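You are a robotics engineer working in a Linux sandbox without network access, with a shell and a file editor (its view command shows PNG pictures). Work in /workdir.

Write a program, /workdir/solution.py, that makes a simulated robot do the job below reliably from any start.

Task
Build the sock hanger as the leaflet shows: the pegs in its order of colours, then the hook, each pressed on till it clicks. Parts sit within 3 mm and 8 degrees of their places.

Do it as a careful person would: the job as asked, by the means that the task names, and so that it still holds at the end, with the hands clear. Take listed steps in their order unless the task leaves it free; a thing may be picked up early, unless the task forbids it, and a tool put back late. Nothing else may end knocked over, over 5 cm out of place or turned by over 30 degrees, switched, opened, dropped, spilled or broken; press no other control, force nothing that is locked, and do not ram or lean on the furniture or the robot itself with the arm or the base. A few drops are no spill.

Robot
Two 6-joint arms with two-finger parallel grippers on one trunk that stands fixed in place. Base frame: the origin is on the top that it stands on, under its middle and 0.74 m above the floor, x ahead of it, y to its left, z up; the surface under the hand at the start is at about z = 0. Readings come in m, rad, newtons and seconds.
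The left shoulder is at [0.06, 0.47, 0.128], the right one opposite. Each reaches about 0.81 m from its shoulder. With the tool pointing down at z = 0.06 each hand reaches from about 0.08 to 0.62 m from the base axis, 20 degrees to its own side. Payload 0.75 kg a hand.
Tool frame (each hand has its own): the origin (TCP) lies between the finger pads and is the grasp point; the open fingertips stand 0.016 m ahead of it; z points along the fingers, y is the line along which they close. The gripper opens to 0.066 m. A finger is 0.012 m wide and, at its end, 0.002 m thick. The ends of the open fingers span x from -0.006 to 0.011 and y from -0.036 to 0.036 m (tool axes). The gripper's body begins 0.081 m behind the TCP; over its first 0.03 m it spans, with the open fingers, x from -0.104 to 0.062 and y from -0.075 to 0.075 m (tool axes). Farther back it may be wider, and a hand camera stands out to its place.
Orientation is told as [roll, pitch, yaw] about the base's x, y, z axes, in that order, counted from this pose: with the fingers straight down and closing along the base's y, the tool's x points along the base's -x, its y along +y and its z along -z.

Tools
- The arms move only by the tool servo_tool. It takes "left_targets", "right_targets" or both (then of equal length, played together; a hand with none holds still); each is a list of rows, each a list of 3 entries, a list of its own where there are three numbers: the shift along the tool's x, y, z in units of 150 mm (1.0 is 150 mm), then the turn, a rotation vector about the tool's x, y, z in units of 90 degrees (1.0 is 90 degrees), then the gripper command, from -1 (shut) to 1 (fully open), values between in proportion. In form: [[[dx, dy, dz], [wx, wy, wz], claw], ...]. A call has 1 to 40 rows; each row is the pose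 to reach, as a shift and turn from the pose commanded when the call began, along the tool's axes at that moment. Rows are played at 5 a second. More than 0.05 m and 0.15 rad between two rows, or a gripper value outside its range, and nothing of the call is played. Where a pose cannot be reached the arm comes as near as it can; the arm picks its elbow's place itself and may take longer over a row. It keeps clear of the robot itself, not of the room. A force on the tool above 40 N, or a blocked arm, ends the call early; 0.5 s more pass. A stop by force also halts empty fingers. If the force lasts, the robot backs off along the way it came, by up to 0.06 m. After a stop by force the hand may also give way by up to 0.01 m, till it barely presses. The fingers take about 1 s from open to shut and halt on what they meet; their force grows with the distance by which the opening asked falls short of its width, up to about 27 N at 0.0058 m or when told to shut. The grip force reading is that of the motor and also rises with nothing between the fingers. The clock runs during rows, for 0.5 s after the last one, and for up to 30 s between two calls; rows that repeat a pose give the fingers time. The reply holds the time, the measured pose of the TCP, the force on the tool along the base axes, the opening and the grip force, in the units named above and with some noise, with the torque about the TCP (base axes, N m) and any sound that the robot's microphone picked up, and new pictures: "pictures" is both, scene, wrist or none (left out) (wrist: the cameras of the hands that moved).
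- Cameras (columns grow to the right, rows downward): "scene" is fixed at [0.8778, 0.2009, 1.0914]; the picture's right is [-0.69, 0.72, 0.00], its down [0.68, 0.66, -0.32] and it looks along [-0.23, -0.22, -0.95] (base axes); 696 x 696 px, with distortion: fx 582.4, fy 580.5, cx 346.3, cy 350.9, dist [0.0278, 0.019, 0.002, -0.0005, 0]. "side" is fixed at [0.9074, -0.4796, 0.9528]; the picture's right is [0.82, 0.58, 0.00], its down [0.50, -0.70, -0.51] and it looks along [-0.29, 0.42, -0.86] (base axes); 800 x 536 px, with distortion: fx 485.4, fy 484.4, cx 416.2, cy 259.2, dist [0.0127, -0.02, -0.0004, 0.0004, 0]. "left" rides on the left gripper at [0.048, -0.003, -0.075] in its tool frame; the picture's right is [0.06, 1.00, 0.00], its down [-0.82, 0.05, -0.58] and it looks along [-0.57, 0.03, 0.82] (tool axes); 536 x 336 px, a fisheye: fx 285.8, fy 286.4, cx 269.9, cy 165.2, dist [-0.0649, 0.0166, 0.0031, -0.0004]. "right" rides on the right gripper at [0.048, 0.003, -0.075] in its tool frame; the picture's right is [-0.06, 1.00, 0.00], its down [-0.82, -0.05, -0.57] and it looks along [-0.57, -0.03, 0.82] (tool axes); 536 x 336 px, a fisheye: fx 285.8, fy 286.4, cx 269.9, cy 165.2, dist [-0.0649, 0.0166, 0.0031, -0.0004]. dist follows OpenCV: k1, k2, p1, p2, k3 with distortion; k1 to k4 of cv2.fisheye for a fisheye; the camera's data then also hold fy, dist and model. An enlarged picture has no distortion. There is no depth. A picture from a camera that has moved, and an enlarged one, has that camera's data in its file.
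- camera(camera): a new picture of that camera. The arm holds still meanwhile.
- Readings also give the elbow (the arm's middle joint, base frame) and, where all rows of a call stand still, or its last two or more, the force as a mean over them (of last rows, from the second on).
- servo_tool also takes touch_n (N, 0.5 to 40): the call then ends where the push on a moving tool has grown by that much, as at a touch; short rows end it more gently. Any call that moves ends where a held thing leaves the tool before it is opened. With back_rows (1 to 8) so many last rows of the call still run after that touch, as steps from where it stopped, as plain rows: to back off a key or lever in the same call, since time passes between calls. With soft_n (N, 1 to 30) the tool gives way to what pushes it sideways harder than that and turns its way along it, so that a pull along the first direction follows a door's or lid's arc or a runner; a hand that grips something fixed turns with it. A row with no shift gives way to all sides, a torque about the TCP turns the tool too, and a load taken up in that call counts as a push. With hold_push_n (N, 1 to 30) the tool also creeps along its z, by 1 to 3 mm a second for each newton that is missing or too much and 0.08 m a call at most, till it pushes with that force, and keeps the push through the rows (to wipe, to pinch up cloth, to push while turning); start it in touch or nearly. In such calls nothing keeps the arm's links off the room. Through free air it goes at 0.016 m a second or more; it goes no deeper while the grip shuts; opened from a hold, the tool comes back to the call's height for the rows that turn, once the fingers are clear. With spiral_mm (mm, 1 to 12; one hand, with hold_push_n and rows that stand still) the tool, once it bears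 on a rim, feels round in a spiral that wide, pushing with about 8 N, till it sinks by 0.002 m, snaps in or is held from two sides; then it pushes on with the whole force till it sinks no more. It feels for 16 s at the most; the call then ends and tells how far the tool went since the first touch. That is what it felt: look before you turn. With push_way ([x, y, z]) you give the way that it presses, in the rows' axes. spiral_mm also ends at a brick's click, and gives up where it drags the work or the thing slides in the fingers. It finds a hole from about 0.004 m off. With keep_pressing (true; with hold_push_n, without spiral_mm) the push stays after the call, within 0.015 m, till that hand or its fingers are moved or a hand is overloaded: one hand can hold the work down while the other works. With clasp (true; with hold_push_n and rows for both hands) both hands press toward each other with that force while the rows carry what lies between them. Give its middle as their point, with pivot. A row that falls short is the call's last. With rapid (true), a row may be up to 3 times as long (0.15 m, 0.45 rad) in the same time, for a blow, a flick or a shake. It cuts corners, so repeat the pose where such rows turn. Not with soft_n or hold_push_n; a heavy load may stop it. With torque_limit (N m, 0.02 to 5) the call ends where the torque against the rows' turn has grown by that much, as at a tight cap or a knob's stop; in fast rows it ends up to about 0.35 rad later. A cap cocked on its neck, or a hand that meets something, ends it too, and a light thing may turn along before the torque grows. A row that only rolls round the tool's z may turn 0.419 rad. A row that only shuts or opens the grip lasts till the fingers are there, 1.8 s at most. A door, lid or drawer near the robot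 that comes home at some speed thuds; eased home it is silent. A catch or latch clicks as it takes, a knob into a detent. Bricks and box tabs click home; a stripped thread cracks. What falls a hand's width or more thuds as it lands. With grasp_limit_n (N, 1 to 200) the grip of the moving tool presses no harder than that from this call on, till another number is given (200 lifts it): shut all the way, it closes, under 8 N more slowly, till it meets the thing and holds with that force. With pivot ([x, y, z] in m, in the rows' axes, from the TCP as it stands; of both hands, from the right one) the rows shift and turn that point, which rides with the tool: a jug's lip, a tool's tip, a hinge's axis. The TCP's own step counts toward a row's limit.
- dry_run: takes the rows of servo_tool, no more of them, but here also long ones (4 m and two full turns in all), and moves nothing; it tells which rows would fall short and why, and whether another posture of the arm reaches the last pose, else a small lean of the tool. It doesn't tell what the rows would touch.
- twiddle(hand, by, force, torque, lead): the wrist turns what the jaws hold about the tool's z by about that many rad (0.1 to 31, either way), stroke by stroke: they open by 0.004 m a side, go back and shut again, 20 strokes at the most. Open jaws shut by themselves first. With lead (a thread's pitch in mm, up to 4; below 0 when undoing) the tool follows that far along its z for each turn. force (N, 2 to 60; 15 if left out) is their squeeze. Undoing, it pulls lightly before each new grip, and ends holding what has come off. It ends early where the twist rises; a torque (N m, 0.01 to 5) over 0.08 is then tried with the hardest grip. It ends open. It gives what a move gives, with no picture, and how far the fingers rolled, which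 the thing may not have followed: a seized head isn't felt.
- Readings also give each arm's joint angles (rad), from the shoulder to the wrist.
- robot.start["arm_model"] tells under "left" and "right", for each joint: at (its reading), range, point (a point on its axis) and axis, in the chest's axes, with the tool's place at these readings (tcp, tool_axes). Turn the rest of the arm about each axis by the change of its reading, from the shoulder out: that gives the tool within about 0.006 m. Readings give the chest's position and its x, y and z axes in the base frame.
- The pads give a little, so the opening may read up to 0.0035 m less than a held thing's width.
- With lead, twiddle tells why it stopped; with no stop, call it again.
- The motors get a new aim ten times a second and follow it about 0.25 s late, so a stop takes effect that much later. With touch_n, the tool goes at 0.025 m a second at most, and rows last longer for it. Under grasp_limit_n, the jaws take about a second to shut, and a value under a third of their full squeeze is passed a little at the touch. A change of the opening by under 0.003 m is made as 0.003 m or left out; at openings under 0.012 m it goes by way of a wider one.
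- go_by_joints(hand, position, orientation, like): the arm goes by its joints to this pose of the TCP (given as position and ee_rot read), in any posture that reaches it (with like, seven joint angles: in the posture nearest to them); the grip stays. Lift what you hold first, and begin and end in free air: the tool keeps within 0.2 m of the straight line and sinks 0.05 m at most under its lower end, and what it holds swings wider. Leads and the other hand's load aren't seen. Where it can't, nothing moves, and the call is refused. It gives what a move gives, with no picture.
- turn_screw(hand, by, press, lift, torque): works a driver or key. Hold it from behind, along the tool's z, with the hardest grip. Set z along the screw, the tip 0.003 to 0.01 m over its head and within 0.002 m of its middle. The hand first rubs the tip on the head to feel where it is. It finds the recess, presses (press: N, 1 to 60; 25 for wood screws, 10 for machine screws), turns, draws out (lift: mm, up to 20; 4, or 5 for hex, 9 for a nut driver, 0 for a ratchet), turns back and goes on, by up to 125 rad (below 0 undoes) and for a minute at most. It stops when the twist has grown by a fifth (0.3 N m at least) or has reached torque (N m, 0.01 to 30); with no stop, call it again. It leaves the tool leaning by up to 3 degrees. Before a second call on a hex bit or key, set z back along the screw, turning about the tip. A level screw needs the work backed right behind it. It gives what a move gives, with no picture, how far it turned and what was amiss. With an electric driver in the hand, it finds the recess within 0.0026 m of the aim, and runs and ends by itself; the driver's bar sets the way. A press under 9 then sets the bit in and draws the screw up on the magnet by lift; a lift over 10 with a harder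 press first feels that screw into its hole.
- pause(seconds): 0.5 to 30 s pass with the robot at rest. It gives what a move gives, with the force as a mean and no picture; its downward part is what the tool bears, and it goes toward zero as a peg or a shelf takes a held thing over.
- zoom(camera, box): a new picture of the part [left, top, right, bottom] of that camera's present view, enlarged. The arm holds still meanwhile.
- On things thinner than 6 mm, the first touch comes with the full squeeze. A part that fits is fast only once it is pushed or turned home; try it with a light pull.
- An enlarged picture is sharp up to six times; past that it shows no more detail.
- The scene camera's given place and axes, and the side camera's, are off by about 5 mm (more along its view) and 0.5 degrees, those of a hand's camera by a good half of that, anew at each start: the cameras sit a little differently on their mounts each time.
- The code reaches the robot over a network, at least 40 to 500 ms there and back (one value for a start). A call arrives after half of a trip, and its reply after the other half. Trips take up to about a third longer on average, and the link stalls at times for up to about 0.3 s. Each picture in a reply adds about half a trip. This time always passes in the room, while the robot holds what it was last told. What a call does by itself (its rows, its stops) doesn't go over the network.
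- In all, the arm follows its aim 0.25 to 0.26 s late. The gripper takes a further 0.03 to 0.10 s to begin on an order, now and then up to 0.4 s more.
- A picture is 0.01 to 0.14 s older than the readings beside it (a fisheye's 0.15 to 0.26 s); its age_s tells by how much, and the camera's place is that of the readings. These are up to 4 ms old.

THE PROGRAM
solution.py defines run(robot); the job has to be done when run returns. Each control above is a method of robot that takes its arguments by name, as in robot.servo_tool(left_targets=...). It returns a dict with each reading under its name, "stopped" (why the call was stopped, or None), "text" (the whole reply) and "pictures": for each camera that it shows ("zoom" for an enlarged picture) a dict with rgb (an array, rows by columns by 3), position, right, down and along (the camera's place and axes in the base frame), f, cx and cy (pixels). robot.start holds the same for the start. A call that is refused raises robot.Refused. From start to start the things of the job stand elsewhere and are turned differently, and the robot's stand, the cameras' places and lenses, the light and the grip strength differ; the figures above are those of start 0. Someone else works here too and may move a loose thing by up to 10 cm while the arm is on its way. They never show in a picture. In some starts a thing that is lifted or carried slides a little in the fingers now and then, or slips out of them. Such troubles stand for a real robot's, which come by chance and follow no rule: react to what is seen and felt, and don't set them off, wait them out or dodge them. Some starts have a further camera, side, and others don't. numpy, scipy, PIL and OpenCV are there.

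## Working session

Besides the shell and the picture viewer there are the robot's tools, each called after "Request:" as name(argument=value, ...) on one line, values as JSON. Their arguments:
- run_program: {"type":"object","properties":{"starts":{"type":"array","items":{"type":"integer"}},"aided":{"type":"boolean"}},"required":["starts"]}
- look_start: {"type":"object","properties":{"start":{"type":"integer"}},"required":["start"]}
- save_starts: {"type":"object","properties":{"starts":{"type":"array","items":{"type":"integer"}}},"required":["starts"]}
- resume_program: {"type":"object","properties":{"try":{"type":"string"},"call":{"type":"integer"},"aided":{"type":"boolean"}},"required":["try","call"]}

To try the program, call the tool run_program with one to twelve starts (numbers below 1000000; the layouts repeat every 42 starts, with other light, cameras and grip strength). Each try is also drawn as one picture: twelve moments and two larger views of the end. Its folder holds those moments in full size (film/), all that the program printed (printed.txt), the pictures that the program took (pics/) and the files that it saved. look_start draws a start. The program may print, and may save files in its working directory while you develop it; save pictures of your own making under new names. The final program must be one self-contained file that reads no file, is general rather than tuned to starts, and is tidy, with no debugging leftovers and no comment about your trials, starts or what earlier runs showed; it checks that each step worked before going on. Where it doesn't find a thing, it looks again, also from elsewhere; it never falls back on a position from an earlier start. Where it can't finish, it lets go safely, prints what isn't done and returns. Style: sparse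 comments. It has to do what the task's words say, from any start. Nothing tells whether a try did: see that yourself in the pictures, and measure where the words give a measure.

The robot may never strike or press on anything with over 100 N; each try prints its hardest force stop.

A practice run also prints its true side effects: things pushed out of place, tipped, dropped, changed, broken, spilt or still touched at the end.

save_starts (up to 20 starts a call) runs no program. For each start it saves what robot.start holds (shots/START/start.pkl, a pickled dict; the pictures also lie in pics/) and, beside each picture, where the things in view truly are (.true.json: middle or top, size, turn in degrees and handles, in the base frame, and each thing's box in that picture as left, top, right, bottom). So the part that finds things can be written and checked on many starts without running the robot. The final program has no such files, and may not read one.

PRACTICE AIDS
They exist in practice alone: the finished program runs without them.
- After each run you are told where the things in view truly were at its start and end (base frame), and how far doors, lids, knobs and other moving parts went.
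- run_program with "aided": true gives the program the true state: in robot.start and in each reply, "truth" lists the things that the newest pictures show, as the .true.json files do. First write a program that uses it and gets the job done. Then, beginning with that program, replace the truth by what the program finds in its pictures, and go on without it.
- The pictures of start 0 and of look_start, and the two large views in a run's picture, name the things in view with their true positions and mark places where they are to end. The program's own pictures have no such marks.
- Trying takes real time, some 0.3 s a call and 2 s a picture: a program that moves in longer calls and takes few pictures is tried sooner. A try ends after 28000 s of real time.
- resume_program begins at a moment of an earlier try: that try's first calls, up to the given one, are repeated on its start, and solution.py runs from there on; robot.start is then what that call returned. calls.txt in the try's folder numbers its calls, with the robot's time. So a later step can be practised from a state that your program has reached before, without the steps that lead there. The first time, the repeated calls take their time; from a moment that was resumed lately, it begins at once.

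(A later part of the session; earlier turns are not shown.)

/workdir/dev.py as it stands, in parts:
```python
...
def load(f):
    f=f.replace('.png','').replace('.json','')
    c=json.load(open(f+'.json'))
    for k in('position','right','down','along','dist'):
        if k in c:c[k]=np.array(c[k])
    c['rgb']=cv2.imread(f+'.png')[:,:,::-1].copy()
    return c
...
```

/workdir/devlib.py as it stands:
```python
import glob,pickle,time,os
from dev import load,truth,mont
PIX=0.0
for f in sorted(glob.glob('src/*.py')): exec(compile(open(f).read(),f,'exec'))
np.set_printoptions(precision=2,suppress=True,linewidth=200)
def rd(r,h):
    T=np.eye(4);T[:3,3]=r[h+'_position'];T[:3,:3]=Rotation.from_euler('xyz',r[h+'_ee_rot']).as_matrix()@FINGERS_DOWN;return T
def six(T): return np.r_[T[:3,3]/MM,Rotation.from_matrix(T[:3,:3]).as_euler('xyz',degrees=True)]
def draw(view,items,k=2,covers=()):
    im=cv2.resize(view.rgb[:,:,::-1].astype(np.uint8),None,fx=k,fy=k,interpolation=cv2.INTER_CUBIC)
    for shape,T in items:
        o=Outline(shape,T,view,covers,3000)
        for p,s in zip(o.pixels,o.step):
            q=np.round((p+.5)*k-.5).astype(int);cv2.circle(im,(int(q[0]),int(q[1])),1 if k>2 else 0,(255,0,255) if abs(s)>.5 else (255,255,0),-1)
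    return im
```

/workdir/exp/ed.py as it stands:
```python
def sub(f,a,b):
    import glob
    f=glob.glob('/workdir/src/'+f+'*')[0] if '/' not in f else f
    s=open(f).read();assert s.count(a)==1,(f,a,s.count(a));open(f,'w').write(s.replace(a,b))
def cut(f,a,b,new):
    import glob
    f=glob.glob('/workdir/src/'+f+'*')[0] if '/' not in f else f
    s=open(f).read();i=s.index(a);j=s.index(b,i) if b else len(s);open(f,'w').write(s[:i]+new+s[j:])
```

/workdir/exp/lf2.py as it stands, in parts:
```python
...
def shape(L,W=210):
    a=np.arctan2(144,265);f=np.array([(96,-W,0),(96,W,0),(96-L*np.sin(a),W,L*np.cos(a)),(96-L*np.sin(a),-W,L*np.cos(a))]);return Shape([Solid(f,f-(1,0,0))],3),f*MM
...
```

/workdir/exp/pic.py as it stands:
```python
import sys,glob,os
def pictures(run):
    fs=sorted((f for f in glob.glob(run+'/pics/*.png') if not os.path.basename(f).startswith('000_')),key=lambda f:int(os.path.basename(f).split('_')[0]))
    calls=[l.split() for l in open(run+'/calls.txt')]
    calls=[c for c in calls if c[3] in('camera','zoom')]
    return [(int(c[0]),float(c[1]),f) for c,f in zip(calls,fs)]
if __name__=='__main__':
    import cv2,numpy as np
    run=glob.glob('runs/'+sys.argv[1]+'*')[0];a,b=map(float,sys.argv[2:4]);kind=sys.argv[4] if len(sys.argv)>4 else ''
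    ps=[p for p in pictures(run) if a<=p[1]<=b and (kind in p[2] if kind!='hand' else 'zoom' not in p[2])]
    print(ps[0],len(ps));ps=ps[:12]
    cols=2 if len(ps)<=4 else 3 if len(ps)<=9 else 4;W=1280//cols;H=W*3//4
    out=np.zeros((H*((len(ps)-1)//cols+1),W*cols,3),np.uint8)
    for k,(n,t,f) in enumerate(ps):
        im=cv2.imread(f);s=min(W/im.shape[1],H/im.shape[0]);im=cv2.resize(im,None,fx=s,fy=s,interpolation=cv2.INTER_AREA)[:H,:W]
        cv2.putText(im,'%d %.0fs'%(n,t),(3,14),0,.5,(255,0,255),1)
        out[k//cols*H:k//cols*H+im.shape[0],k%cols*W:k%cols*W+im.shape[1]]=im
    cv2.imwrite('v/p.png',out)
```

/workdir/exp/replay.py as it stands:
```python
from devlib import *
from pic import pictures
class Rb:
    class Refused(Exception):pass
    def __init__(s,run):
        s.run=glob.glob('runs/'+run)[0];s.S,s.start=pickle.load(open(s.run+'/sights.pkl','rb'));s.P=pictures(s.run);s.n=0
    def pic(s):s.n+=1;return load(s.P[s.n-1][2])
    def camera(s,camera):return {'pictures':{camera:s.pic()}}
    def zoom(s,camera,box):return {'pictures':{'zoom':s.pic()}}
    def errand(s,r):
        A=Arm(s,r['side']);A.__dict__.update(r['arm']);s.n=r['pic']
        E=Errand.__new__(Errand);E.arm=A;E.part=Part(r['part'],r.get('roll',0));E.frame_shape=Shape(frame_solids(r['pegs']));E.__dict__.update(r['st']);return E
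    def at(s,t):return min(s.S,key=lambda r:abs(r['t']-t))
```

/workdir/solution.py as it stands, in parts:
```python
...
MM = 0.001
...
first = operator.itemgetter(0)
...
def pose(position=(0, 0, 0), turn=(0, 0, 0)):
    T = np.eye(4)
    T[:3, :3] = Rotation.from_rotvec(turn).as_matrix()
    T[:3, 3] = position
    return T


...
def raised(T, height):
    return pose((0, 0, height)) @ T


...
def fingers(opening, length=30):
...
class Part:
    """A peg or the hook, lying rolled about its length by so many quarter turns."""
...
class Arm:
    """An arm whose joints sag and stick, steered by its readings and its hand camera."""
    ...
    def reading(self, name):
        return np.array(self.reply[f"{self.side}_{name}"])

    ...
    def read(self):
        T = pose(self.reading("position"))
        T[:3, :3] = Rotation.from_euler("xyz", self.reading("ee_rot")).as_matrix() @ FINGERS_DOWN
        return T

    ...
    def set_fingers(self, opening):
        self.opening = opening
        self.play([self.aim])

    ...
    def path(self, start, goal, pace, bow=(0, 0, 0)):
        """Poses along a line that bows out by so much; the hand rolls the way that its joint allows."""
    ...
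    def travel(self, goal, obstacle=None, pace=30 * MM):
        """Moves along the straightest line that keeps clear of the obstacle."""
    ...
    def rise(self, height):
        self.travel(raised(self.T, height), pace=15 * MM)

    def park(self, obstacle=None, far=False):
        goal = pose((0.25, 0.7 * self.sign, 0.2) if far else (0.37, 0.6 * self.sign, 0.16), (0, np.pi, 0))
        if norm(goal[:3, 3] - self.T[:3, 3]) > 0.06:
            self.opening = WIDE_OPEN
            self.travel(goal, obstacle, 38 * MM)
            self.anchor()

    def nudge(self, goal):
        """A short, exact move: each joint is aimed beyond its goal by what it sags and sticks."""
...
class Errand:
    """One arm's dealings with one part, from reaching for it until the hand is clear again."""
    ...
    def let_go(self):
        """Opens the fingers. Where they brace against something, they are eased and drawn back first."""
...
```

```bash
cd /workdir && cat > /tmp/e.py <<'E'
import sys;sys.path.insert(0,'/workdir/exp')
from ed import sub,cut
cut('g','    def leave(self):','    @property\n    def part_pose','''    def let_go(self):
        """Opens the fingers. Where they brace against something, they are eased and drawn back first."""
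        arm = self.arm
        opening = max(arm.opening, self.part.width + 13 * MM)
        for _ in range(5):
            arm.set_fingers(opening)
            if arm.reading("gripper_width") > opening - 1.5 * MM:
                return
            arm.set_fingers((arm.reading("gripper_width") + self.part.width) / 2)
            arm.nudge(raised(arm.T, 6 * MM))

    def leave(self):
        """Lets go and takes the hand out of the way."""
        arm, self.place = self.arm, None
        self.let_go()
        arm.travel(arm.T @ pose((0, 0, -20 * MM)), pace=10 * MM)
        arm.rise(50 * MM)
        arm.park(self.obstacle)

''')
E
python3 /tmp/e.py
cat > /tmp/mkh.py <<'E'
import pickle,glob,numpy as np
S,st=pickle.load(open('/workdir/runs/023_start187/sights.pkl','rb'))
P=pickle.load(open('/workdir/runs/023_start187/plays.pkl','rb'))
p=min(P,key=lambda p:abs(p['t']-787.0));print(p['by'],p['t'])
extra={k:st[k] for k in('arm_model','chest axes','chest position')}
src=''.join(open(f).read() for f in sorted(glob.glob('/workdir/src/*.py')))
open('/workdir/solution.py','w').write(src+f'''
from numpy import array
def run(robot):
    class R:
        start=dict(robot.start,**{extra!r})
        def __getattr__(s,k):return getattr(robot,k)
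    R.start['pictures']={{'right':dict(rgb=np.zeros((4,4,3)),f=1,cx=1,cy=1,right=[1,0,0],down=[0,1,0],along=[0,0,1],position=[0,0,0])}}
    arm=Arm(R(),'right');arm.aim=array({p['aim'].tolist()});arm.slack=array({p['slack'].tolist()});arm.opening=0
    f=Arm.play
    def play(s,*a,**k):
        f(s,*a,**k);print(s.reply['time_s'],round(s.opening*1e3,1),s.reading('gripper_width'),s.reading('position'))
    Arm.play=play
    class S:obstacle=None
    Errand(arm,Part('hook'),S,None,None).leave()
''')
E
./py /tmp/mkh.py
```

```text
ease 787.0
```

Request:
resume_program(try="023_start187", call=572)

```text
start 187: the program ran to its end; ended at 806 s after 8 calls; force stops 0; side effects: none; picture: runs/025_start187/film.png
truly, at the start (base frame, m): sock hanger frame middle [0.454, -0.026, 0.009], turned 93.0 degrees; red sock peg middle [0.456, -0.296, 0.011], turned 82.0 degrees; orange sock peg middle [0.574, 0.352, 0.011], turned 81.0 degrees; yellow sock peg middle [0.565, -0.312, 0.011], turned 82.0 degrees; green sock peg middle [0.549, -0.421, 0.011], turned 82.0 degrees; teal sock peg middle [0.585, 0.416, 0.011], turned 81.0 degrees; blue sock peg middle [0.44, -0.405, 0.011], turned 82.0 degrees; purple sock peg middle [0.564, 0.288, 0.011], turned 81.0 degrees; hanger hook middle [0.462, 0.371, 0.01], turned 81.0 degrees; hanger leaflet middle [0.228, -0.003, 0.133], turned 88.0 degrees; hanger hook tray middle [0.518, 0.361, 0.007], turned 81.0 degrees; hanger peg tray middle [0.506, -0.359, 0.007], turned 82.0 degrees
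truly, at the end (base frame, m): sock hanger frame middle [0.459, -0.036, 0.009], turned 94.0 degrees; red sock peg middle [0.529, -0.182, 0.011], turned 95.0 degrees; orange sock peg middle [0.526, -0.132, 0.012], turned 94.0 degrees; yellow sock peg middle [0.523, -0.083, 0.012], turned 93.0 degrees; green sock peg middle [0.52, -0.033, 0.011], turned 94.0 degrees; teal sock peg middle [0.516, 0.017, 0.012], turned 94.0 degrees; blue sock peg middle [0.513, 0.067, 0.011], turned 93.0 degrees; purple sock peg middle [0.51, 0.117, 0.012], turned 94.0 degrees; hanger hook middle [0.396, -0.04, 0.011], turned 93.0 degrees; hanger peg tray middle [0.506, -0.359, 0.007], turned 82.0 degrees; hanger hook tray middle [0.518, 0.361, 0.007], turned 81.0 degrees
793.0 35.8 0.0266 [ 0.4225 -0.0328  0.028 ]
794.5 24.7 0.0237 [ 0.4228 -0.0321  0.0276]
795.9 24.7 0.0237 [ 0.4225 -0.0328  0.0332]
797.4 35.8 0.0356 [ 0.4228 -0.0324  0.0336]
799.0 35.8 0.0356 [ 0.4146 -0.035   0.044 ]
801.1 35.8 0.0356 [ 0.4125 -0.0367  0.0824]
805.4 66.0 0.0657 [ 0.3677 -0.5974  0.1603]
```

```bash
cd /workdir && cat > /tmp/e.py <<'E'
import sys;sys.path.insert(0,'/workdir/exp')
from ed import sub,cut
sub('g','arm.set_fingers((arm.reading("gripper_width") + self.part.width) / 2)','arm.set_fingers(arm.reading("gripper_width") - 3 * MM)')
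E
python3 /tmp/e.py && ./mk && cp -r src src_026
```

```text
(no output)
```

Request:
run_program(starts=[190,191,192,193,194,195,196,197,198,199,200,201])

```text
start 190: the program ran to its end; ended at 912 s after 618 calls; force stops 0; side effects: none; picture: runs/026_start190/film.png
truly, at the start (base frame, m): sock hanger frame middle [0.478, 0.061, 0.009], turned 91.0 degrees; red sock peg middle [0.436, -0.275, 0.011], turned 120.0 degrees; orange sock peg middle [0.573, 0.443, 0.011], turned 107.0 degrees; yellow sock peg middle [0.532, -0.221, 0.011], turned 120.0 degrees; green sock peg middle [0.586, -0.316, 0.011], turned 120.0 degrees; teal sock peg middle [0.553, 0.506, 0.011], turned 107.0 degrees; blue sock peg middle [0.491, -0.371, 0.011], turned 120.0 degrees; purple sock peg middle [0.592, 0.381, 0.011], turned 107.0 degrees; hanger hook middle [0.463, 0.409, 0.01], turned 107.0 degrees; hanger leaflet middle [0.203, 0.087, 0.133], turned 90.0 degrees; hanger peg tray middle [0.514, -0.294, 0.007], turned 120.0 degrees; hanger hook tray middle [0.518, 0.427, 0.007], turned 107.0 degrees
truly, at the end (base frame, m): sock hanger frame middle [0.478, 0.081, 0.009], turned 89.0 degrees; red sock peg middle [0.536, -0.07, 0.011], turned 89.0 degrees; orange sock peg middle [0.536, -0.02, 0.011], turned 90.0 degrees; yellow sock peg middle [0.537, 0.03, 0.011], turned 89.0 degrees; green sock peg middle [0.538, 0.08, 0.012], turned 89.0 degrees; teal sock peg middle [0.539, 0.13, 0.012], turned 89.0 degrees; blue sock peg middle [0.539, 0.181, 0.012], turned 90.0 degrees; purple sock peg middle [0.54, 0.23, 0.012], turned 89.0 degrees; hanger hook middle [0.414, 0.082, 0.011], turned 90.0 degrees; hanger hook tray middle [0.518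, 0.427, 0.007], turned 107.0 degrees; hanger peg tray middle [0.514, -0.294, 0.007], turned 120.0 degrees
Setback: the orange peg is not where it was seen.
The sock hanger is built.
real 1467 s

start 191: the program ran to its end; ended at 1233 s after 738 calls; force stops 0; side effects: none; picture: runs/026_start191/film.png
truly, at the start (base frame, m): sock hanger frame middle [0.478, -0.015, 0.009], turned 73.0 degrees; red sock peg middle [0.455, -0.297, 0.011], turned 99.0 degrees; orange sock peg middle [0.579, 0.318, 0.011], turned 78.0 degrees; yellow sock peg middle [0.564, -0.281, 0.011], turned 99.0 degrees; green sock peg middle [0.581, -0.389, 0.011], turned 99.0 degrees; teal sock peg middle [0.592, 0.381, 0.011], turned 78.0 degrees; blue sock peg middle [0.472, -0.406, 0.011], turned 99.0 degrees; purple sock peg middle [0.566, 0.254, 0.011], turned 78.0 degrees; hanger hook middle [0.467, 0.341, 0.01], turned 78.0 degrees; hanger leaflet middle [0.223, -0.018, 0.133], turned 82.0 degrees; hanger hook tray middle [0.523, 0.329, 0.007], turned 78.0 degrees; hanger peg tray middle [0.521, -0.343, 0.007], turned 99.0 degrees
truly, at the end (base frame, m): sock hanger frame middle [0.479, 0.004, 0.009], turned 72.0 degrees; red sock peg middle [0.489, -0.157, 0.011], turned 72.0 degrees; orange sock peg middle [0.505, -0.11, 0.011], turned 72.0 degrees; yellow sock peg middle [0.52, -0.062, 0.011], turned 72.0 degrees; green sock peg middle [0.536, -0.014, 0.012], turned 72.0 degrees; teal sock peg middle [0.551, 0.033, 0.012], turned 72.0 degrees; blue sock peg middle [0.567, 0.081, 0.012], turned 72.0 degrees; purple sock peg middle [0.582, 0.128, 0.012], turned 72.0 degrees; hanger hook middle [0.419, 0.024, 0.011], turned 72.0 degrees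; hanger hook tray middle [0.523, 0.329, 0.007], turned 78.0 degrees; hanger peg tray middle [0.521, -0.343, 0.007], turned 99.0 degrees
Setback: the orange peg slid in the fingers.
Setback: the orange peg slid in the fingers.
Setback: the left arm was stopped: stopped in row 9 (left hand): the held thing left the tool; the commanded pose is now the measured one.
Setback: the left arm was stopped: stopped in row 11 (left hand): the held thing left the tool; the commanded pose is now the measured one.
The sock hanger is built.
real 1778 s

start 192: the program ran to its end; ended at 1110 s after 634 calls; force stops 0; side effects: none; picture: runs/026_start192/film.png
truly, at the start (base frame, m): sock hanger frame middle [0.485, -0.019, 0.009], turned 87.0 degrees; red sock peg middle [0.42, -0.272, 0.011], turned 90.0 degrees; orange sock peg middle [0.567, 0.319, 0.011], turned 81.0 degrees; yellow sock peg middle [0.53, -0.272, 0.011], turned 90.0 degrees; green sock peg middle [0.529, -0.382, 0.011], turned 90.0 degrees; teal sock peg middle [0.577, 0.383, 0.011], turned 81.0 degrees; blue sock peg middle [0.419, -0.382, 0.011], turned 90.0 degrees; purple sock peg middle [0.558, 0.255, 0.011], turned 81.0 degrees; hanger hook middle [0.454, 0.336, 0.01], turned 81.0 degrees; hanger leaflet middle [0.203, 0.043, 0.133], turned 81.0 degrees; hanger peg tray middle [0.478, -0.327, 0.007], turned 90.0 degrees; hanger hook tray middle [0.511, 0.327, 0.007], turned 81.0 degrees
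truly, at the end (base frame, m): sock hanger frame middle [0.452, -0.013, 0.009], turned 88.0 degrees; red sock peg middle [0.506, -0.166, 0.011], turned 87.0 degrees; orange sock peg middle [0.508, -0.115, 0.012], turned 88.0 degrees; yellow sock peg middle [0.51, -0.066, 0.011], turned 88.0 degrees; green sock peg middle [0.512, -0.016, 0.011], turned 88.0 degrees; teal sock peg middle [0.514, 0.035, 0.012], turned 88.0 degrees; blue sock peg middle [0.516, 0.084, 0.012], turned 87.0 degrees; purple sock peg middle [0.518, 0.134, 0.012], turned 88.0 degrees; hanger hook middle [0.389, -0.01, 0.011], turned 87.0 degrees; hanger peg tray middle [0.478, -0.327, 0.007], turned 90.0 degrees; hanger hook tray middle [0.511, 0.327, 0.007], turned 81.0 degrees
The sock hanger is built.
real 1646 s

start 193: the program ran to its end; ended at 1101 s after 849 calls; force stops 0; side effects: none; picture: runs/026_start193/film.png
truly, at the start (base frame, m): sock hanger frame middle [0.481, -0.025, 0.009], turned 86.0 degrees; red sock peg middle [0.45, -0.299, 0.011], turned 87.0 degrees; orange sock peg middle [0.562, 0.334, 0.011], turned 94.0 degrees; yellow sock peg middle [0.56, -0.305, 0.011], turned 87.0 degrees; green sock peg middle [0.554, -0.415, 0.011], turned 87.0 degrees; teal sock peg middle [0.557, 0.399, 0.011], turned 94.0 degrees; blue sock peg middle [0.444, -0.409, 0.011], turned 87.0 degrees; purple sock peg middle [0.566, 0.269, 0.011], turned 94.0 degrees; hanger hook middle [0.447, 0.327, 0.01], turned 94.0 degrees; hanger leaflet middle [0.212, 0.007, 0.133], turned 74.0 degrees; hanger hook tray middle [0.505, 0.33, 0.007], turned 94.0 degrees; hanger peg tray middle [0.505, -0.357, 0.007], turned 87.0 degrees
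truly, at the end (base frame, m): sock hanger frame middle [0.469, -0.002, 0.009], turned 86.0 degrees; red sock peg middle [0.52, -0.156, 0.011], turned 87.0 degrees; orange sock peg middle [0.523, -0.106, 0.012], turned 86.0 degrees; yellow sock peg middle [0.526, -0.056, 0.012], turned 87.0 degrees; green sock peg middle [0.53, -0.006, 0.011], turned 87.0 degrees; teal sock peg middle [0.533, 0.044, 0.011], turned 86.0 degrees; blue sock peg middle [0.536, 0.094, 0.012], turned 87.0 degrees; purple sock peg middle [0.539, 0.144, 0.012], turned 87.0 degrees; hanger hook middle [0.406, 0.002, 0.011], turned 86.0 degrees; hanger peg tray middle [0.505, -0.357, 0.007], turned 87.0 degrees; hanger hook tray middle [0.505, 0.331, 0.007], turned 94.0 degrees
Setback: the yellow peg is not where it was seen.
Setback: the right arm was stopped: stopped in row 4 (right hand): the held thing left the tool; the commanded pose is now the measured one.
The sock hanger is built.
real 1746 s

start 194: the program ran to its end; ended at 953 s after 557 calls; force stops 0; side effects: none; picture: runs/026_start194/film.png
truly, at the start (base frame, m): sock hanger frame middle [0.47, 0.009, 0.009], turned 76.0 degrees; red sock peg middle [0.469, -0.299, 0.011], turned 88.0 degrees; orange sock peg middle [0.566, 0.32, 0.011], turned 84.0 degrees; yellow sock peg middle [0.578, -0.303, 0.011], turned 88.0 degrees; green sock peg middle [0.574, -0.413, 0.011], turned 88.0 degrees; teal sock peg middle [0.573, 0.385, 0.011], turned 84.0 degrees; blue sock peg middle [0.464, -0.409, 0.011], turned 88.0 degrees; purple sock peg middle [0.559, 0.255, 0.011], turned 84.0 degrees; hanger hook middle [0.453, 0.333, 0.01], turned 84.0 degrees; hanger leaflet middle [0.182, 0.032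, 0.133], turned 86.0 degrees; hanger peg tray middle [0.525, -0.356, 0.007], turned 88.0 degrees; hanger hook tray middle [0.51, 0.326, 0.007], turned 84.0 degrees
truly, at the end (base frame, m): sock hanger frame middle [0.443, -0.007, 0.009], turned 76.0 degrees; red sock peg middle [0.465, -0.167, 0.012], turned 76.0 degrees; orange sock peg middle [0.477, -0.119, 0.012], turned 76.0 degrees; yellow sock peg middle [0.489, -0.07, 0.012], turned 76.0 degrees; green sock peg middle [0.501, -0.022, 0.012], turned 76.0 degrees; teal sock peg middle [0.514, 0.027, 0.012], turned 76.0 degrees; blue sock peg middle [0.526, 0.075, 0.012], turned 76.0 degrees; purple sock peg middle [0.538, 0.123, 0.012], turned 75.0 degrees; hanger hook middle [0.382, 0.009, 0.011], turned 75.0 degrees; hanger peg tray middle [0.525, -0.356, 0.007], turned 88.0 degrees; hanger hook tray middle [0.51, 0.326, 0.007], turned 84.0 degrees
The sock hanger is built.
real 1461 s

start 195: the program ran to its end; ended at 901 s after 581 calls; force stops 0; side effects: none; picture: runs/026_start195/film.png
truly, at the start (base frame, m): sock hanger frame middle [0.454, -0.006, 0.009], turned 83.0 degrees; red sock peg middle [0.468, -0.259, 0.011], turned 85.0 degrees; orange sock peg middle [0.581, 0.325, 0.011], turned 85.0 degrees; yellow sock peg middle [0.578, -0.268, 0.011], turned 85.0 degrees; green sock peg middle [0.569, -0.378, 0.011], turned 85.0 degrees; teal sock peg middle [0.586, 0.39, 0.011], turned 85.0 degrees; blue sock peg middle [0.459, -0.369, 0.011], turned 85.0 degrees; purple sock peg middle [0.575, 0.26, 0.011], turned 85.0 degrees; hanger hook middle [0.467, 0.335, 0.01], turned 85.0 degrees; hanger leaflet middle [0.217, 0.036, 0.133], turned 85.0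 degrees; hanger hook tray middle [0.524, 0.33, 0.007], turned 85.0 degrees
truly, at the end (base frame, m): sock hanger frame middle [0.441, 0.0, 0.009], turned 84.0 degrees; red sock peg middle [0.486, -0.155, 0.011], turned 84.0 degrees; orange sock peg middle [0.491, -0.105, 0.011], turned 84.0 degrees; yellow sock peg middle [0.496, -0.056, 0.012], turned 84.0 degrees; green sock peg middle [0.501, -0.006, 0.011], turned 84.0 degrees; teal sock peg middle [0.506, 0.044, 0.011], turned 85.0 degrees; blue sock peg middle [0.511, 0.094, 0.012], turned 84.0 degrees; purple sock peg middle [0.516, 0.143, 0.012], turned 84.0 degrees; hanger hook middle [0.379, 0.007, 0.011], turned 84.0 degrees; hanger hook tray middle [0.524, 0.33, 0.007], turned 85.0 degrees; hanger peg tray middle [0.522, -0.319, 0.007], turned 85.0 degrees
The sock hanger is built.
real 1421 s

start 196: the program ran to its end; ended at 827 s after 600 calls; force stops 0; side effects: none; picture: runs/026_start196/film.png
truly, at the start (base frame, m): sock hanger frame middle [0.447, 0.005, 0.009], turned 72.0 degrees; red sock peg middle [0.504, -0.265, 0.011], turned 75.0 degrees; orange sock peg middle [0.562, 0.333, 0.011], turned 90.0 degrees; yellow sock peg middle [0.61, -0.294, 0.011], turned 75.0 degrees; green sock peg middle [0.582, -0.4, 0.011], turned 75.0 degrees; teal sock peg middle [0.562, 0.398, 0.011], turned 90.0 degrees; blue sock peg middle [0.475, -0.371, 0.011], turned 75.0 degrees; purple sock peg middle [0.562, 0.268, 0.011], turned 90.0 degrees; hanger hook middle [0.448, 0.333, 0.01], turned 90.0 degrees; hanger leaflet middle [0.205, -0.018, 0.133], turned 81.0 degrees; hanger peg tray middle [0.546, -0.333, 0.007], turned 75.0 degrees; hanger hook tray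 middle [0.506, 0.333, 0.007], turned 90.0 degrees
truly, at the end (base frame, m): sock hanger frame middle [0.44, 0.03, 0.009], turned 73.0 degrees; red sock peg middle [0.454, -0.131, 0.012], turned 72.0 degrees; orange sock peg middle [0.468, -0.083, 0.011], turned 73.0 degrees; yellow sock peg middle [0.483, -0.036, 0.012], turned 73.0 degrees; green sock peg middle [0.498, 0.012, 0.012], turned 73.0 degrees; teal sock peg middle [0.512, 0.06, 0.011], turned 72.0 degrees; blue sock peg middle [0.527, 0.108, 0.011], turned 73.0 degrees; purple sock peg middle [0.542, 0.156, 0.012], turned 73.0 degrees; hanger hook middle [0.38, 0.049, 0.011], turned 73.0 degrees; hanger hook tray middle [0.506, 0.333, 0.007], turned 90.0 degrees; hanger peg tray middle [0.546, -0.333, 0.007], turned 75.0 degrees
Setback: the orange peg is not where it was seen.
The sock hanger is built.
real 1429 s

start 197: the program ran to its end; ended at 690 s after 554 calls; force stops 0; side effects: none; picture: runs/026_start197/film.png
truly, at the start (base frame, m): sock hanger frame middle [0.455, 0.03, 0.009], turned 73.0 degrees; red sock peg middle [0.481, -0.269, 0.011], turned 74.0 degrees; orange sock peg middle [0.557, 0.369, 0.011], turned 93.0 degrees; yellow sock peg middle [0.587, -0.298, 0.011], turned 74.0 degrees; green sock peg middle [0.558, -0.404, 0.011], turned 74.0 degrees; teal sock peg middle [0.554, 0.434, 0.011], turned 93.0 degrees; blue sock peg middle [0.452, -0.375, 0.011], turned 74.0 degrees; purple sock peg middle [0.561, 0.304, 0.011], turned 93.0 degrees; hanger hook middle [0.443, 0.363, 0.01], turned 93.0 degrees; hanger leaflet middle [0.213, 0.023, 0.133], turned 100.0 degrees; hanger hook tray middle [0.501, 0.366, 0.007], turned 93.0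 degrees; hanger peg tray middle [0.523, -0.337, 0.007], turned 74.0 degrees
truly, at the end (base frame, m): sock hanger frame middle [0.452, 0.011, 0.009], turned 73.0 degrees; red sock peg middle [0.467, -0.15, 0.011], turned 73.0 degrees; orange sock peg middle [0.481, -0.102, 0.012], turned 73.0 degrees; yellow sock peg middle [0.496, -0.055, 0.012], turned 73.0 degrees; green sock peg middle [0.51, -0.007, 0.012], turned 73.0 degrees; teal sock peg middle [0.524, 0.041, 0.012], turned 73.0 degrees; blue sock peg middle [0.539, 0.089, 0.012], turned 73.0 degrees; purple sock peg middle [0.553, 0.137, 0.012], turned 73.0 degrees; hanger hook middle [0.392, 0.029, 0.011], turned 73.0 degrees; hanger hook tray middle [0.501, 0.366, 0.007], turned 93.0 degrees; hanger peg tray middle [0.523, -0.337, 0.007], turned 74.0 degrees
The sock hanger is built.
real 1283 s

start 198: the program ran to its end; ended at 870 s after 655 calls; force stops 0; side effects: none; picture: runs/026_start198/film.png
truly, at the start (base frame, m): sock hanger frame middle [0.449, 0.044, 0.009], turned 93.0 degrees; red sock peg middle [0.458, -0.307, 0.011], turned 99.0 degrees; orange sock peg middle [0.552, 0.388, 0.011], turned 105.0 degrees; yellow sock peg middle [0.567, -0.291, 0.011], turned 99.0 degrees; green sock peg middle [0.584, -0.399, 0.011], turned 99.0 degrees; teal sock peg middle [0.535, 0.451, 0.011], turned 105.0 degrees; blue sock peg middle [0.475, -0.416, 0.011], turned 99.0 degrees; purple sock peg middle [0.569, 0.325, 0.011], turned 105.0 degrees; hanger hook middle [0.442, 0.358, 0.01], turned 105.0 degrees; hanger leaflet middle [0.208, -0.005, 0.133], turned 88.0 degrees; hanger hook tray middle [0.497, 0.373, 0.007], turned 105.0 degrees; hanger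 peg tray middle [0.524, -0.353, 0.007], turned 99.0 degrees
truly, at the end (base frame, m): sock hanger frame middle [0.443, 0.03, 0.009], turned 93.0 degrees; red sock peg middle [0.511, -0.117, 0.012], turned 93.0 degrees; orange sock peg middle [0.508, -0.067, 0.011], turned 93.0 degrees; yellow sock peg middle [0.506, -0.017, 0.011], turned 93.0 degrees; green sock peg middle [0.503, 0.033, 0.012], turned 93.0 degrees; teal sock peg middle [0.501, 0.083, 0.012], turned 93.0 degrees; blue sock peg middle [0.499, 0.133, 0.012], turned 92.0 degrees; purple sock peg middle [0.496, 0.183, 0.012], turned 93.0 degrees; hanger hook middle [0.38, 0.027, 0.011], turned 93.0 degrees; hanger hook tray middle [0.497, 0.373, 0.007], turned 105.0 degrees; hanger peg tray middle [0.524, -0.353, 0.007], turned 99.0 degrees
Setback: the red peg is not where it was seen.
Setback: the teal peg slid in the fingers.
The sock hanger is built.
real 1495 s

start 199: the program ran to its end; ended at 828 s after 561 calls; force stops 0; side effects: none; picture: runs/026_start199/film.png
truly, at the start (base frame, m): sock hanger frame middle [0.401, -0.012, 0.009], turned 94.0 degrees; red sock peg middle [0.45, -0.296, 0.011], turned 71.0 degrees; orange sock peg middle [0.53, 0.321, 0.011], turned 86.0 degrees; yellow sock peg middle [0.554, -0.331, 0.011], turned 71.0 degrees; green sock peg middle [0.519, -0.435, 0.011], turned 71.0 degrees; teal sock peg middle [0.535, 0.386, 0.011], turned 86.0 degrees; blue sock peg middle [0.414, -0.4, 0.011], turned 71.0 degrees; purple sock peg middle [0.526, 0.256, 0.011], turned 86.0 degrees; hanger hook middle [0.416, 0.329, 0.01], turned 86.0 degrees; hanger leaflet middle [0.204, -0.039, 0.133], turned 92.0 degrees; hanger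 peg tray middle [0.487, -0.367, 0.007], turned 71.0 degrees; hanger hook tray middle [0.474, 0.325, 0.007], turned 86.0 degrees
truly, at the end (base frame, m): sock hanger frame middle [0.399, -0.004, 0.009], turned 94.0 degrees; red sock peg middle [0.468, -0.15, 0.011], turned 94.0 degrees; orange sock peg middle [0.465, -0.1, 0.012], turned 93.0 degrees; yellow sock peg middle [0.462, -0.05, 0.011], turned 93.0 degrees; green sock peg middle [0.459, 0.0, 0.012], turned 93.0 degrees; teal sock peg middle [0.456, 0.05, 0.011], turned 94.0 degrees; blue sock peg middle [0.453, 0.1, 0.012], turned 94.0 degrees; purple sock peg middle [0.449, 0.15, 0.012], turned 94.0 degrees; hanger hook middle [0.335, -0.008, 0.011], turned 94.0 degrees; hanger peg tray middle [0.487, -0.367, 0.007], turned 71.0 degrees; hanger hook tray middle [0.474, 0.325, 0.007], turned 86.0 degrees
Setback: the yellow peg is not where it was seen.
The sock hanger is built.
real 1428 s

start 200: the program ran to its end; ended at 871 s after 536 calls; force stops 0; side effects: none; picture: runs/026_start200/film.png
truly, at the start (base frame, m): sock hanger frame middle [0.483, 0.029, 0.009], turned 97.0 degrees; red sock peg middle [0.466, -0.287, 0.011], turned 77.0 degrees; orange sock peg middle [0.567, 0.372, 0.011], turned 83.0 degrees; yellow sock peg middle [0.573, -0.312, 0.011], turned 77.0 degrees; green sock peg middle [0.548, -0.419, 0.011], turned 77.0 degrees; teal sock peg middle [0.576, 0.436, 0.011], turned 83.0 degrees; blue sock peg middle [0.441, -0.394, 0.011], turned 77.0 degrees; purple sock peg middle [0.559, 0.307, 0.011], turned 83.0 degrees; hanger hook middle [0.454, 0.387, 0.01], turned 83.0 degrees; hanger leaflet middle [0.194, -0.018, 0.133], turned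 87.0 degrees; hanger peg tray middle [0.51, -0.354, 0.007], turned 77.0 degrees; hanger hook tray middle [0.511, 0.379, 0.007], turned 83.0 degrees
truly, at the end (base frame, m): sock hanger frame middle [0.482, 0.03, 0.009], turned 95.0 degrees; red sock peg middle [0.555, -0.114, 0.011], turned 95.0 degrees; orange sock peg middle [0.551, -0.065, 0.011], turned 95.0 degrees; yellow sock peg middle [0.546, -0.015, 0.011], turned 95.0 degrees; green sock peg middle [0.542, 0.035, 0.012], turned 95.0 degrees; teal sock peg middle [0.537, 0.085, 0.012], turned 95.0 degrees; blue sock peg middle [0.533, 0.135, 0.012], turned 95.0 degrees; purple sock peg middle [0.528, 0.185, 0.012], turned 96.0 degrees; hanger hook middle [0.419, 0.024, 0.011], turned 96.0 degrees; hanger hook tray middle [0.511, 0.379, 0.007], turned 83.0 degrees; hanger peg tray middle [0.51, -0.354, 0.007], turned 77.0 degrees
The sock hanger is built.
real 1413 s

start 201: the program ran to its end; ended at 751 s after 562 calls; force stops 0; side effects: none; picture: runs/026_start201/film.png
truly, at the start (base frame, m): sock hanger frame middle [0.404, 0.057, 0.009], turned 89.0 degrees; red sock peg middle [0.461, -0.209, 0.011], turned 62.0 degrees; orange sock peg middle [0.509, 0.365, 0.011], turned 82.0 degrees; yellow sock peg middle [0.559, -0.26, 0.011], turned 62.0 degrees; green sock peg middle [0.508, -0.358, 0.011], turned 62.0 degrees; teal sock peg middle [0.518, 0.43, 0.011], turned 82.0 degrees; blue sock peg middle [0.41, -0.307, 0.011], turned 62.0 degrees; purple sock peg middle [0.5, 0.301, 0.011], turned 82.0 degrees; hanger hook middle [0.395, 0.382, 0.01], turned 82.0 degrees; hanger leaflet middle [0.18, 0.066, 0.133], turned 89.0 degrees; hanger peg tray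 middle [0.487, -0.285, 0.007], turned 62.0 degrees; hanger hook tray middle [0.453, 0.373, 0.007], turned 82.0 degrees
truly, at the end (base frame, m): sock hanger frame middle [0.383, 0.039, 0.009], turned 89.0 degrees; red sock peg middle [0.44, -0.112, 0.011], turned 89.0 degrees; orange sock peg middle [0.441, -0.062, 0.011], turned 89.0 degrees; yellow sock peg middle [0.442, -0.012, 0.012], turned 89.0 degrees; green sock peg middle [0.443, 0.038, 0.012], turned 89.0 degrees; teal sock peg middle [0.444, 0.088, 0.012], turned 89.0 degrees; blue sock peg middle [0.445, 0.138, 0.012], turned 89.0 degrees; purple sock peg middle [0.447, 0.187, 0.012], turned 89.0 degrees; hanger hook middle [0.32, 0.04, 0.011], turned 89.0 degrees; hanger hook tray middle [0.453, 0.373, 0.007], turned 82.0 degrees; hanger peg tray middle [0.487, -0.285, 0.007], turned 62.0 degrees
Setback: the left arm was stopped: stopped in row 6 (left hand): the held thing left the tool; the commanded pose is now the measured one.
The sock hanger is built.
real 1324 s
```

```bash
cd /workdir; ./py exp/sm.py 026 | grep "19[123]\|201"; cat runs/026_*/log.txt | grep "TROUBLE\|leant\|hardest" | cut -c1-90 | sort | uniq -c; grep -h "^   part" runs/026_*/log.txt | awk 'NF>24{print $2,NF}' | sort | uniq -c | sort -k3 -n | tail; grep -c "survey side" runs/026_*/log.txt
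```

```text
026_start191 seat max 0.2 0.2 0.5 q66 reR10 4/6 16N | orL0> 4/1 z-1 | orR30 4/0 !pick_up | orR30 4/1 slid5/23 !thread | orR30 4/4 12N | yeR10 4/4 22N | S-10,-30 4/0 | grR15 4/4 25N | S0,40 4/0 | teL15 4/4 22N | blR-10> 4/1 z-1 | blL30 4/5 14N | puL10 4/6 17N | S20,30 4/0 | hoL10 4/1 !play !confirm | hoL15 4/1 !play !confirm | hoL15 4/6 26N | S1,-28 5/0
026_start192 seat max 0.3 0.2 1.1 q65 reR10 4/6 19N | orL0> 4/1 z0 | orR20 6/5 19N | yeR15 4/5 16N | grR25 4/6 16N | S-10,-20 5/0 | teL0> 4/1 z0 | teR35 4/7 23N | S-10,30 4/0 | blR-30> 4/1 z-1 | blL30 4/4 19N | puL10 5/6 20N | hoL10> 4/1 z0 | hoR30 4/4 19N
026_start193 seat max 0.2 0.9 0.9 q63 reR10 4/7 20N | orL-10> 4/1 z1 | orR25 4/5 19N | yeR15 0/0 !sight_loose | yeR15 4/1 !play | yeR30> 4/1 z0 | yeR20 8/1 | yeR20 7/7 15N | S0,-10 6/0 | grR25 4/6 19N | S-20,-20 8/0 | teL-10> 4/1 z1 | teR35 10/5 15N | S0,60 4/0 | blR-20> 4/1 z0 | blL15 4/5 15N | puL10 4/5 21N | S10,-10 4/0 | hoL0> 4/1 z2 | hoR25 4/5 24N
026_start201 seat max 0.1 0.7 0.3 q62 reR10 4/5 16N | orL-10> 4/1 z-3 | orR35 5/5 17N | yeR20 4/5 22N | S-20,-20 4/0 | grR25 4/6 20N | teL20 4/5 16N | blR-30> 5/1 z-1 | blL35 4/8 24N | puL10 4/4 19N | hoL20 4/0 !play | hoL20 6/5 22N
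      1 TROUBLE in confirm the scene camera does not show the hook q 30x7 11x7 15x7 15x7 15x7 9x7
      1 TROUBLE in confirm the scene camera does not show the hook q 31x7 11x7 16x7 15x7 16x7 10x7
      1 TROUBLE in pick_up the orange peg slid in the fingers q 47 24
      1 TROUBLE in play the left arm was stopped: stopped in row 11 (left hand): the held thing le
      1 TROUBLE in play the left arm was stopped: stopped in row 6 (left hand): the held thing lef
      1 TROUBLE in play the left arm was stopped: stopped in row 9 (left hand): the held thing lef
      1 TROUBLE in play the right arm was stopped: stopped in row 4 (right hand): the held thing l
      1 TROUBLE in sight_loose the orange peg is not where it was seen q 17x25
      1 TROUBLE in sight_loose the orange peg is not where it was seen q 7x25
      1 TROUBLE in sight_loose the red peg is not where it was seen q 16x25
      1 TROUBLE in sight_loose the yellow peg is not where it was seen q 21x25
      1 TROUBLE in sight_loose the yellow peg is not where it was seen q 2x25
      1 TROUBLE in thread the orange peg slid in the fingers q 
      1 TROUBLE in thread the teal peg slid in the fingers q 
      3 orange 30
runs/026_start190/log.txt:0
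runs/026_start191/log.txt:2
runs/026_start192/log.txt:0
runs/026_start193/log.txt:0
runs/026_start194/log.txt:0
runs/026_start195/log.txt:0
runs/026_start196/log.txt:0
runs/026_start197/log.txt:0
runs/026_start198/log.txt:0
runs/026_start199/log.txt:0
runs/026_start200/log.txt:0
runs/026_start201/log.txt:0
```

```bash
cd /workdir && grep -n -A14 "PLAN hook" runs/026_start191/log.txt | grep -v "loose\|bear" | cut -c1-170 | head -30; grep -n "yellow" -A1 runs/026_start193/log.txt | cut -c1-150 | head -30
```

```text
246:PLAN hook left lean 10 mount m24
247-  take 
252-  thread 73 73
253-   frame [  0.6  -1.9  69.7  -0.2  -0.4  -1.1] corr [ -1.2  -2.5   0.4] held [  0.1   1.2  -0.3] 69 69 80 80 27/-61 28/-54 32/-16 32/-22 t1000 F[ -5.5   8.2  -1.9] w2
254-  TEXT servo_tool stopped in row 9 (left hand): the held thing left the tool; the commanded pose is now the measured one
255-TROUBLE in play the left arm was stopped: stopped in row 9 (left hand): the held thing left the tool; the commanded pose is now the measured one q 
256-survey scene pic 320 leaflet (219 -20 -7) frame (512 17 -16) 94 91 72x3
257-TROUBLE in confirm the scene camera does not show the hook q 31x7 11x7 16x7 15x7 16x7 10x7
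258-survey side pic 329 leaflet (224 -15 -8) frame (518 20 -16) 87 83 70
259-   part hook (453 33 -20)  42x7
260:PLAN hook left lean 15 mount m16
261-  take 
266-  thread 70 70
267-   frame [  1.7  -2.2  77.2  -3.1   2.4   1.9] corr [ -7.6   0.1  -7.6] held [ -1.5   0.7   0.1] 71 71 32 78x2 31/-34 33/-17 35/9 35/-6 t1061 F[ -5.7   5.4  -1.6] w21
268-  TEXT servo_tool stopped in row 11 (left hand): the held thing left the tool; the commanded pose is now the measured one
269-TROUBLE in play the left arm was stopped: stopped in row 11 (left hand): the held thing left the tool; the commanded pose is now the measured one q 
270-survey scene pic 345 leaflet (219 -20 -7) frame (509 19 -16) 93 91 76
271-TROUBLE in confirm the scene camera does not show the hook q 30x7 11x7 15x7 15x7 15x7 9x7
272-survey side pic 354 leaflet (224 -15 -8) frame (515 22 -17) 87 84 70
273-   part hook (450 36 -22)  41x7
274:PLAN hook left lean 15 mount m18
275-  take 
280-  thread 70 70
281-   frame [  4.0  -3.8  75.0  -2.1   2.3   3.9] corr [ -8.9  -1.9  -5.0] held [ -0.9   0.8  -0.0] 70 70 34 56 31/-35 33/-11 34/-2 29/-45 t1122 F[ -5.4   5.9  -0.9] w21
282-   frame [ -4.9   4.4  25.3  -0.0   1.9   0.1] corr [  1.3   2.4  -1.9] held [ -1.0   0.8   0.1] 71 71 76 t1127 F[  3.5  -3.8   0.2] w21.7 
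283-   frame [ -0.4   0.5  21.2   0.3   0.4   0.2] corr [ -0.3   0.5  -0.0] held [ -1.0   0.9   0.0] 74 74 77 t1131 F[ -2.2   2.0   0.4] w21.7 
284-   frame [  0.6  -0.5  16.8  -0.1  -0.4  -0.1] corr [ -0.1   0.5   0.1] held [ -1.0   0.9  -0.1] 72 72 74 t1134 F[  1.2  -0.5   1.0] w21.7 
285-   frame [ -0.1  -0.6   9.4  -0.0   0.1   0.0] corr [  0.0  -0.3   0.5] held [ -1.0   0.8   0.1] 73 73 73 t1137 F[ -0.2   1.1   1.5] w21.7 
286-   frame [  0.2   0.2   1.8   0.2   0.3   0.1] corr [ -0.8   0.6   0.1] held [ -1.0   0.9   0.1] 66 66 69 t1140 F[  0.2   0.0   0.9] w21.7 
287-  press 
4:['red', 'orange', 'yellow', 'green', 'teal', 'blue', 'purple']
5-survey scene pic 11 leaflet (215 16 -16) frame (517 -19 -4) 79 93 82
--
66:   part yellow peg (535 -294 -3)  35x7 81 37x7 45x7 37x7 39x7
67:PLAN yellow peg right lean 15 mount m25
68-  take 
69:TROUBLE in sight_loose the yellow peg is not where it was seen q 21x25
70-survey scene pic 93 leaflet (215 16 -16) frame (518 -18 -4) 79 93 79
71:   part yellow peg (468 -286 -2)  83 33x7 45x7 34x7 47x7 36x7
72:PLAN yellow peg right lean 15 mount m25
73-  take 
--
83:   part yellow peg (521 -48 -16) ROLL-1 36x7 27x7 48x7 54x7 75 46x7
84:PLAN yellow peg right lean 30 relay (380 -180 0) m25
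85-  take 
--
95:   part yellow peg (381 -178 -0) ROLL-1 37x7 33x7 57x7 40x7 77 41x7
96:PLAN yellow peg right lean 20 mount m25
97-  take 
--
112:   part yellow peg (417 58 60)  87 27x7 40x7 36x7 31x7 39x7
113:PLAN yellow peg right lean 20 mount m25
114-  take 
--
137:   seat yellow peg on its stud [ -0.2  -0.2  -0.5] 80
138-survey scene pic 191 leaflet (215 16 -16) frame (518 -18 -4) 80 93 79
--
344:   seat yellow peg on its stud [ -0.1  -0.0   0.1] 80
345-   seat green peg on its stud [  0.0  -0.2   0.3] 77
```

```bash
cd /workdir && cat > /tmp/t.py <<'E'
import sys;sys.path.insert(0,'exp')
from replay import *
R=Rb('026_start191')
ims=[]
for n in (321,330,346,355):
    im=cv2.imread(R.P[n-1][2]);ims.append(cv2.resize(im,(420,420*im.shape[0]//im.shape[1])))
H=max(i.shape[0] for i in ims)
cv2.imwrite('v/a.png',np.hstack([cv2.copyMakeBorder(i,0,H-i.shape[0],0,0,0) for i in ims]))
E
./py /tmp/t.py; sed -n 262,265p runs/026_start191/log.txt | cut -c1-130;  sed -n 276,279p runs/026_start191/log.txt | cut -c1-130; ls runs/02*/pics/000_side.png | wc -l; ls -d runs/02* | wc -l
```

```text
   loose [-14.5   3.2  52.3] moved [ 11.6   0.8   2.9   0.6  -9.1  -0.0] 75x4 t1040 F[ -4.9   3.5  -0.6] w66.1 
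   loose [ -2.0   1.0  23.2] moved [  7.3   0.3   0.8   0.4  -9.3  -0.0] 72x16 t1045 F[  0.0   0.0   1.6] w38.1 
   loose [  0.5   2.0   5.5] moved [  4.5   0.2   0.2   0.3  -9.2  -0.0] 70 t1049 F[  1.3  -0.8   0.8] w38.1 
   loose [  1.6   1.5  -0.4] moved [  3.5   0.1   0.0   0.3  -9.3  -0.0] 68 t1052 F[  1.6  -0.8   2.2] w38.1 
   loose [-15.0   3.9  51.6] moved [ 11.5   1.1   2.9   0.9  -9.1   0.0] 74x4 t1103 F[ -3.1   6.0   0.0] w66.1 
   loose [ -0.6   0.2  24.0] moved [  7.5   0.4   0.6   0.5  -9.3   0.0] 71x8 t1107 F[  0.8  -1.4   1.6] w38.1 
   loose [  0.8   0.6   5.6] moved [  4.5   0.2   0.2   0.4  -9.3   0.0] 71 t1111 F[  0.7  -1.3   1.2] w38.1 
   loose [  1.1   1.8  -0.6] moved [  3.5   0.1   0.1   0.3  -9.3   0.0] 67 t1114 F[  0.4  -0.6   1.5] w38.1 
60
62
```

View /workdir/v/a.png

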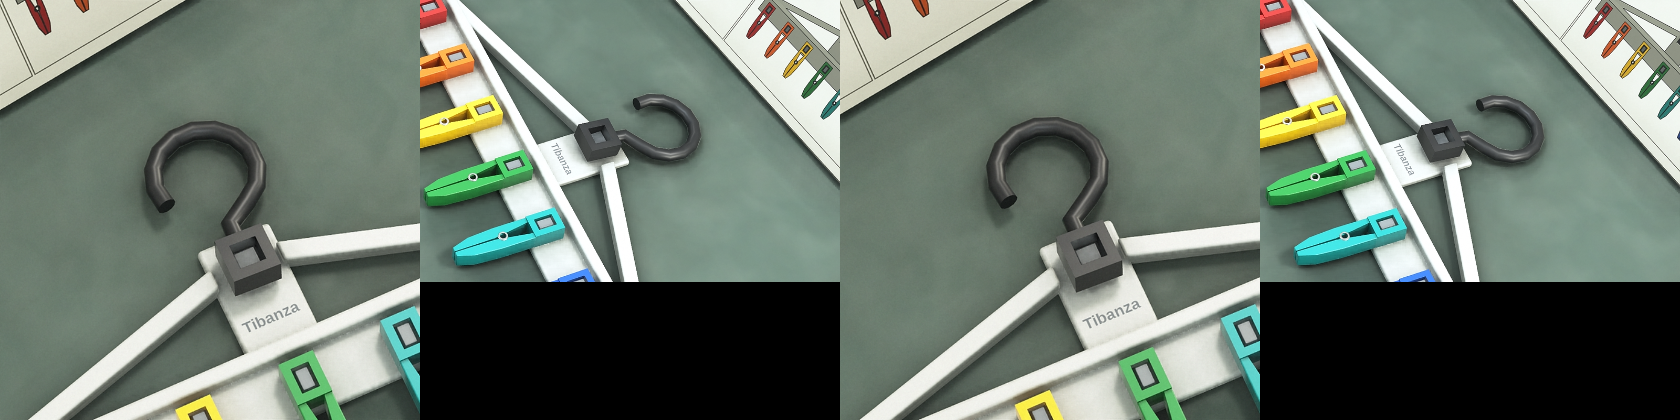

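```bash
cd /workdir; cat exp/drop.py; for r in 016_start10 016_start2 016_start13 016_start48; do echo $r; grep -n -B1 "TROUBLE in confirm\|TROUBLE in advance\|   part" runs/$r/log.txt | grep -B1 "TROUBLE\|part" | grep -v "^--" | python3 -c "
import sys,re
L=sys.stdin.read().split('\n')
for a,b in zip(L,L[1:]):
    if 'survey' in a and 'survey' not in b:
        q=[int(x) for x in re.findall(r' (\d\d)(?:x\d+)?(?= |$)',b.split(')')[-1])]
        if 'TROUBLE' in b or (q and max(q)<60):print(a[:30],b[:140])
" | head -5; done
```

```text
# ---- practice only: let go of parts on the way, to exercise the recovery
_bring=Errand.bring;_D={}
def _dropping(s,place):
    rng=_D.setdefault('rng',np.random.default_rng(int(abs(s.frame[0,3])*1e7)))
    n=_D.get(s.part.label,0)
    if n<1 and not s.part.roll and place is not s.place and (s.arm._ph!='lay' or rng.random()<.5):
        _D[s.part.label]=n+1;A=s.arm;P=A.path(A.T,s.tool_over(place,HOVER),.01)
        for _ in range(50):
            u=rng.uniform(.3,1);tilt=np.array([rng.choice([0,0,40,-40]),rng.uniform(-5,25),0])
            G=P[int(u*len(P))]@s.held@pose(turn=tilt*DEG)@inv(s.held)
            if A.chain.margin(G,s.obstacle)>.012:
                _say('  DROP',s.part.label,'%.2f'%u,tilt);A.travel(G,s.obstacle);A.set_fingers(.035)
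                raise Trouble('practice drop of '+s.part.label)
    _bring(s,place)
Errand.bring=_dropping
016_start10
016_start2
016_start13
165-survey scene pic 219 leafl 166:   part green peg (471 -109 7)  58x7 30x7 50x7 33x7 55x7 31x7
302-survey scene pic 395 leafl 303:   part blue peg (443 70 1)  46x7 31x7 36x7 31x7 32x7 30x7
383-survey scene pic 496 leafl 384:   part hook (390 -41 61)  42x7
016_start48
187-survey scene pic 255 leafl 188:   part green peg (519 -207 -61)  50x7 32x7 52x7 34x7 48x7 32x7
365-survey scene pic 495 leafl 366:   part purple peg (540 175 -15)  50x7 28x7 38x7 29x7 48x7 32x7
```

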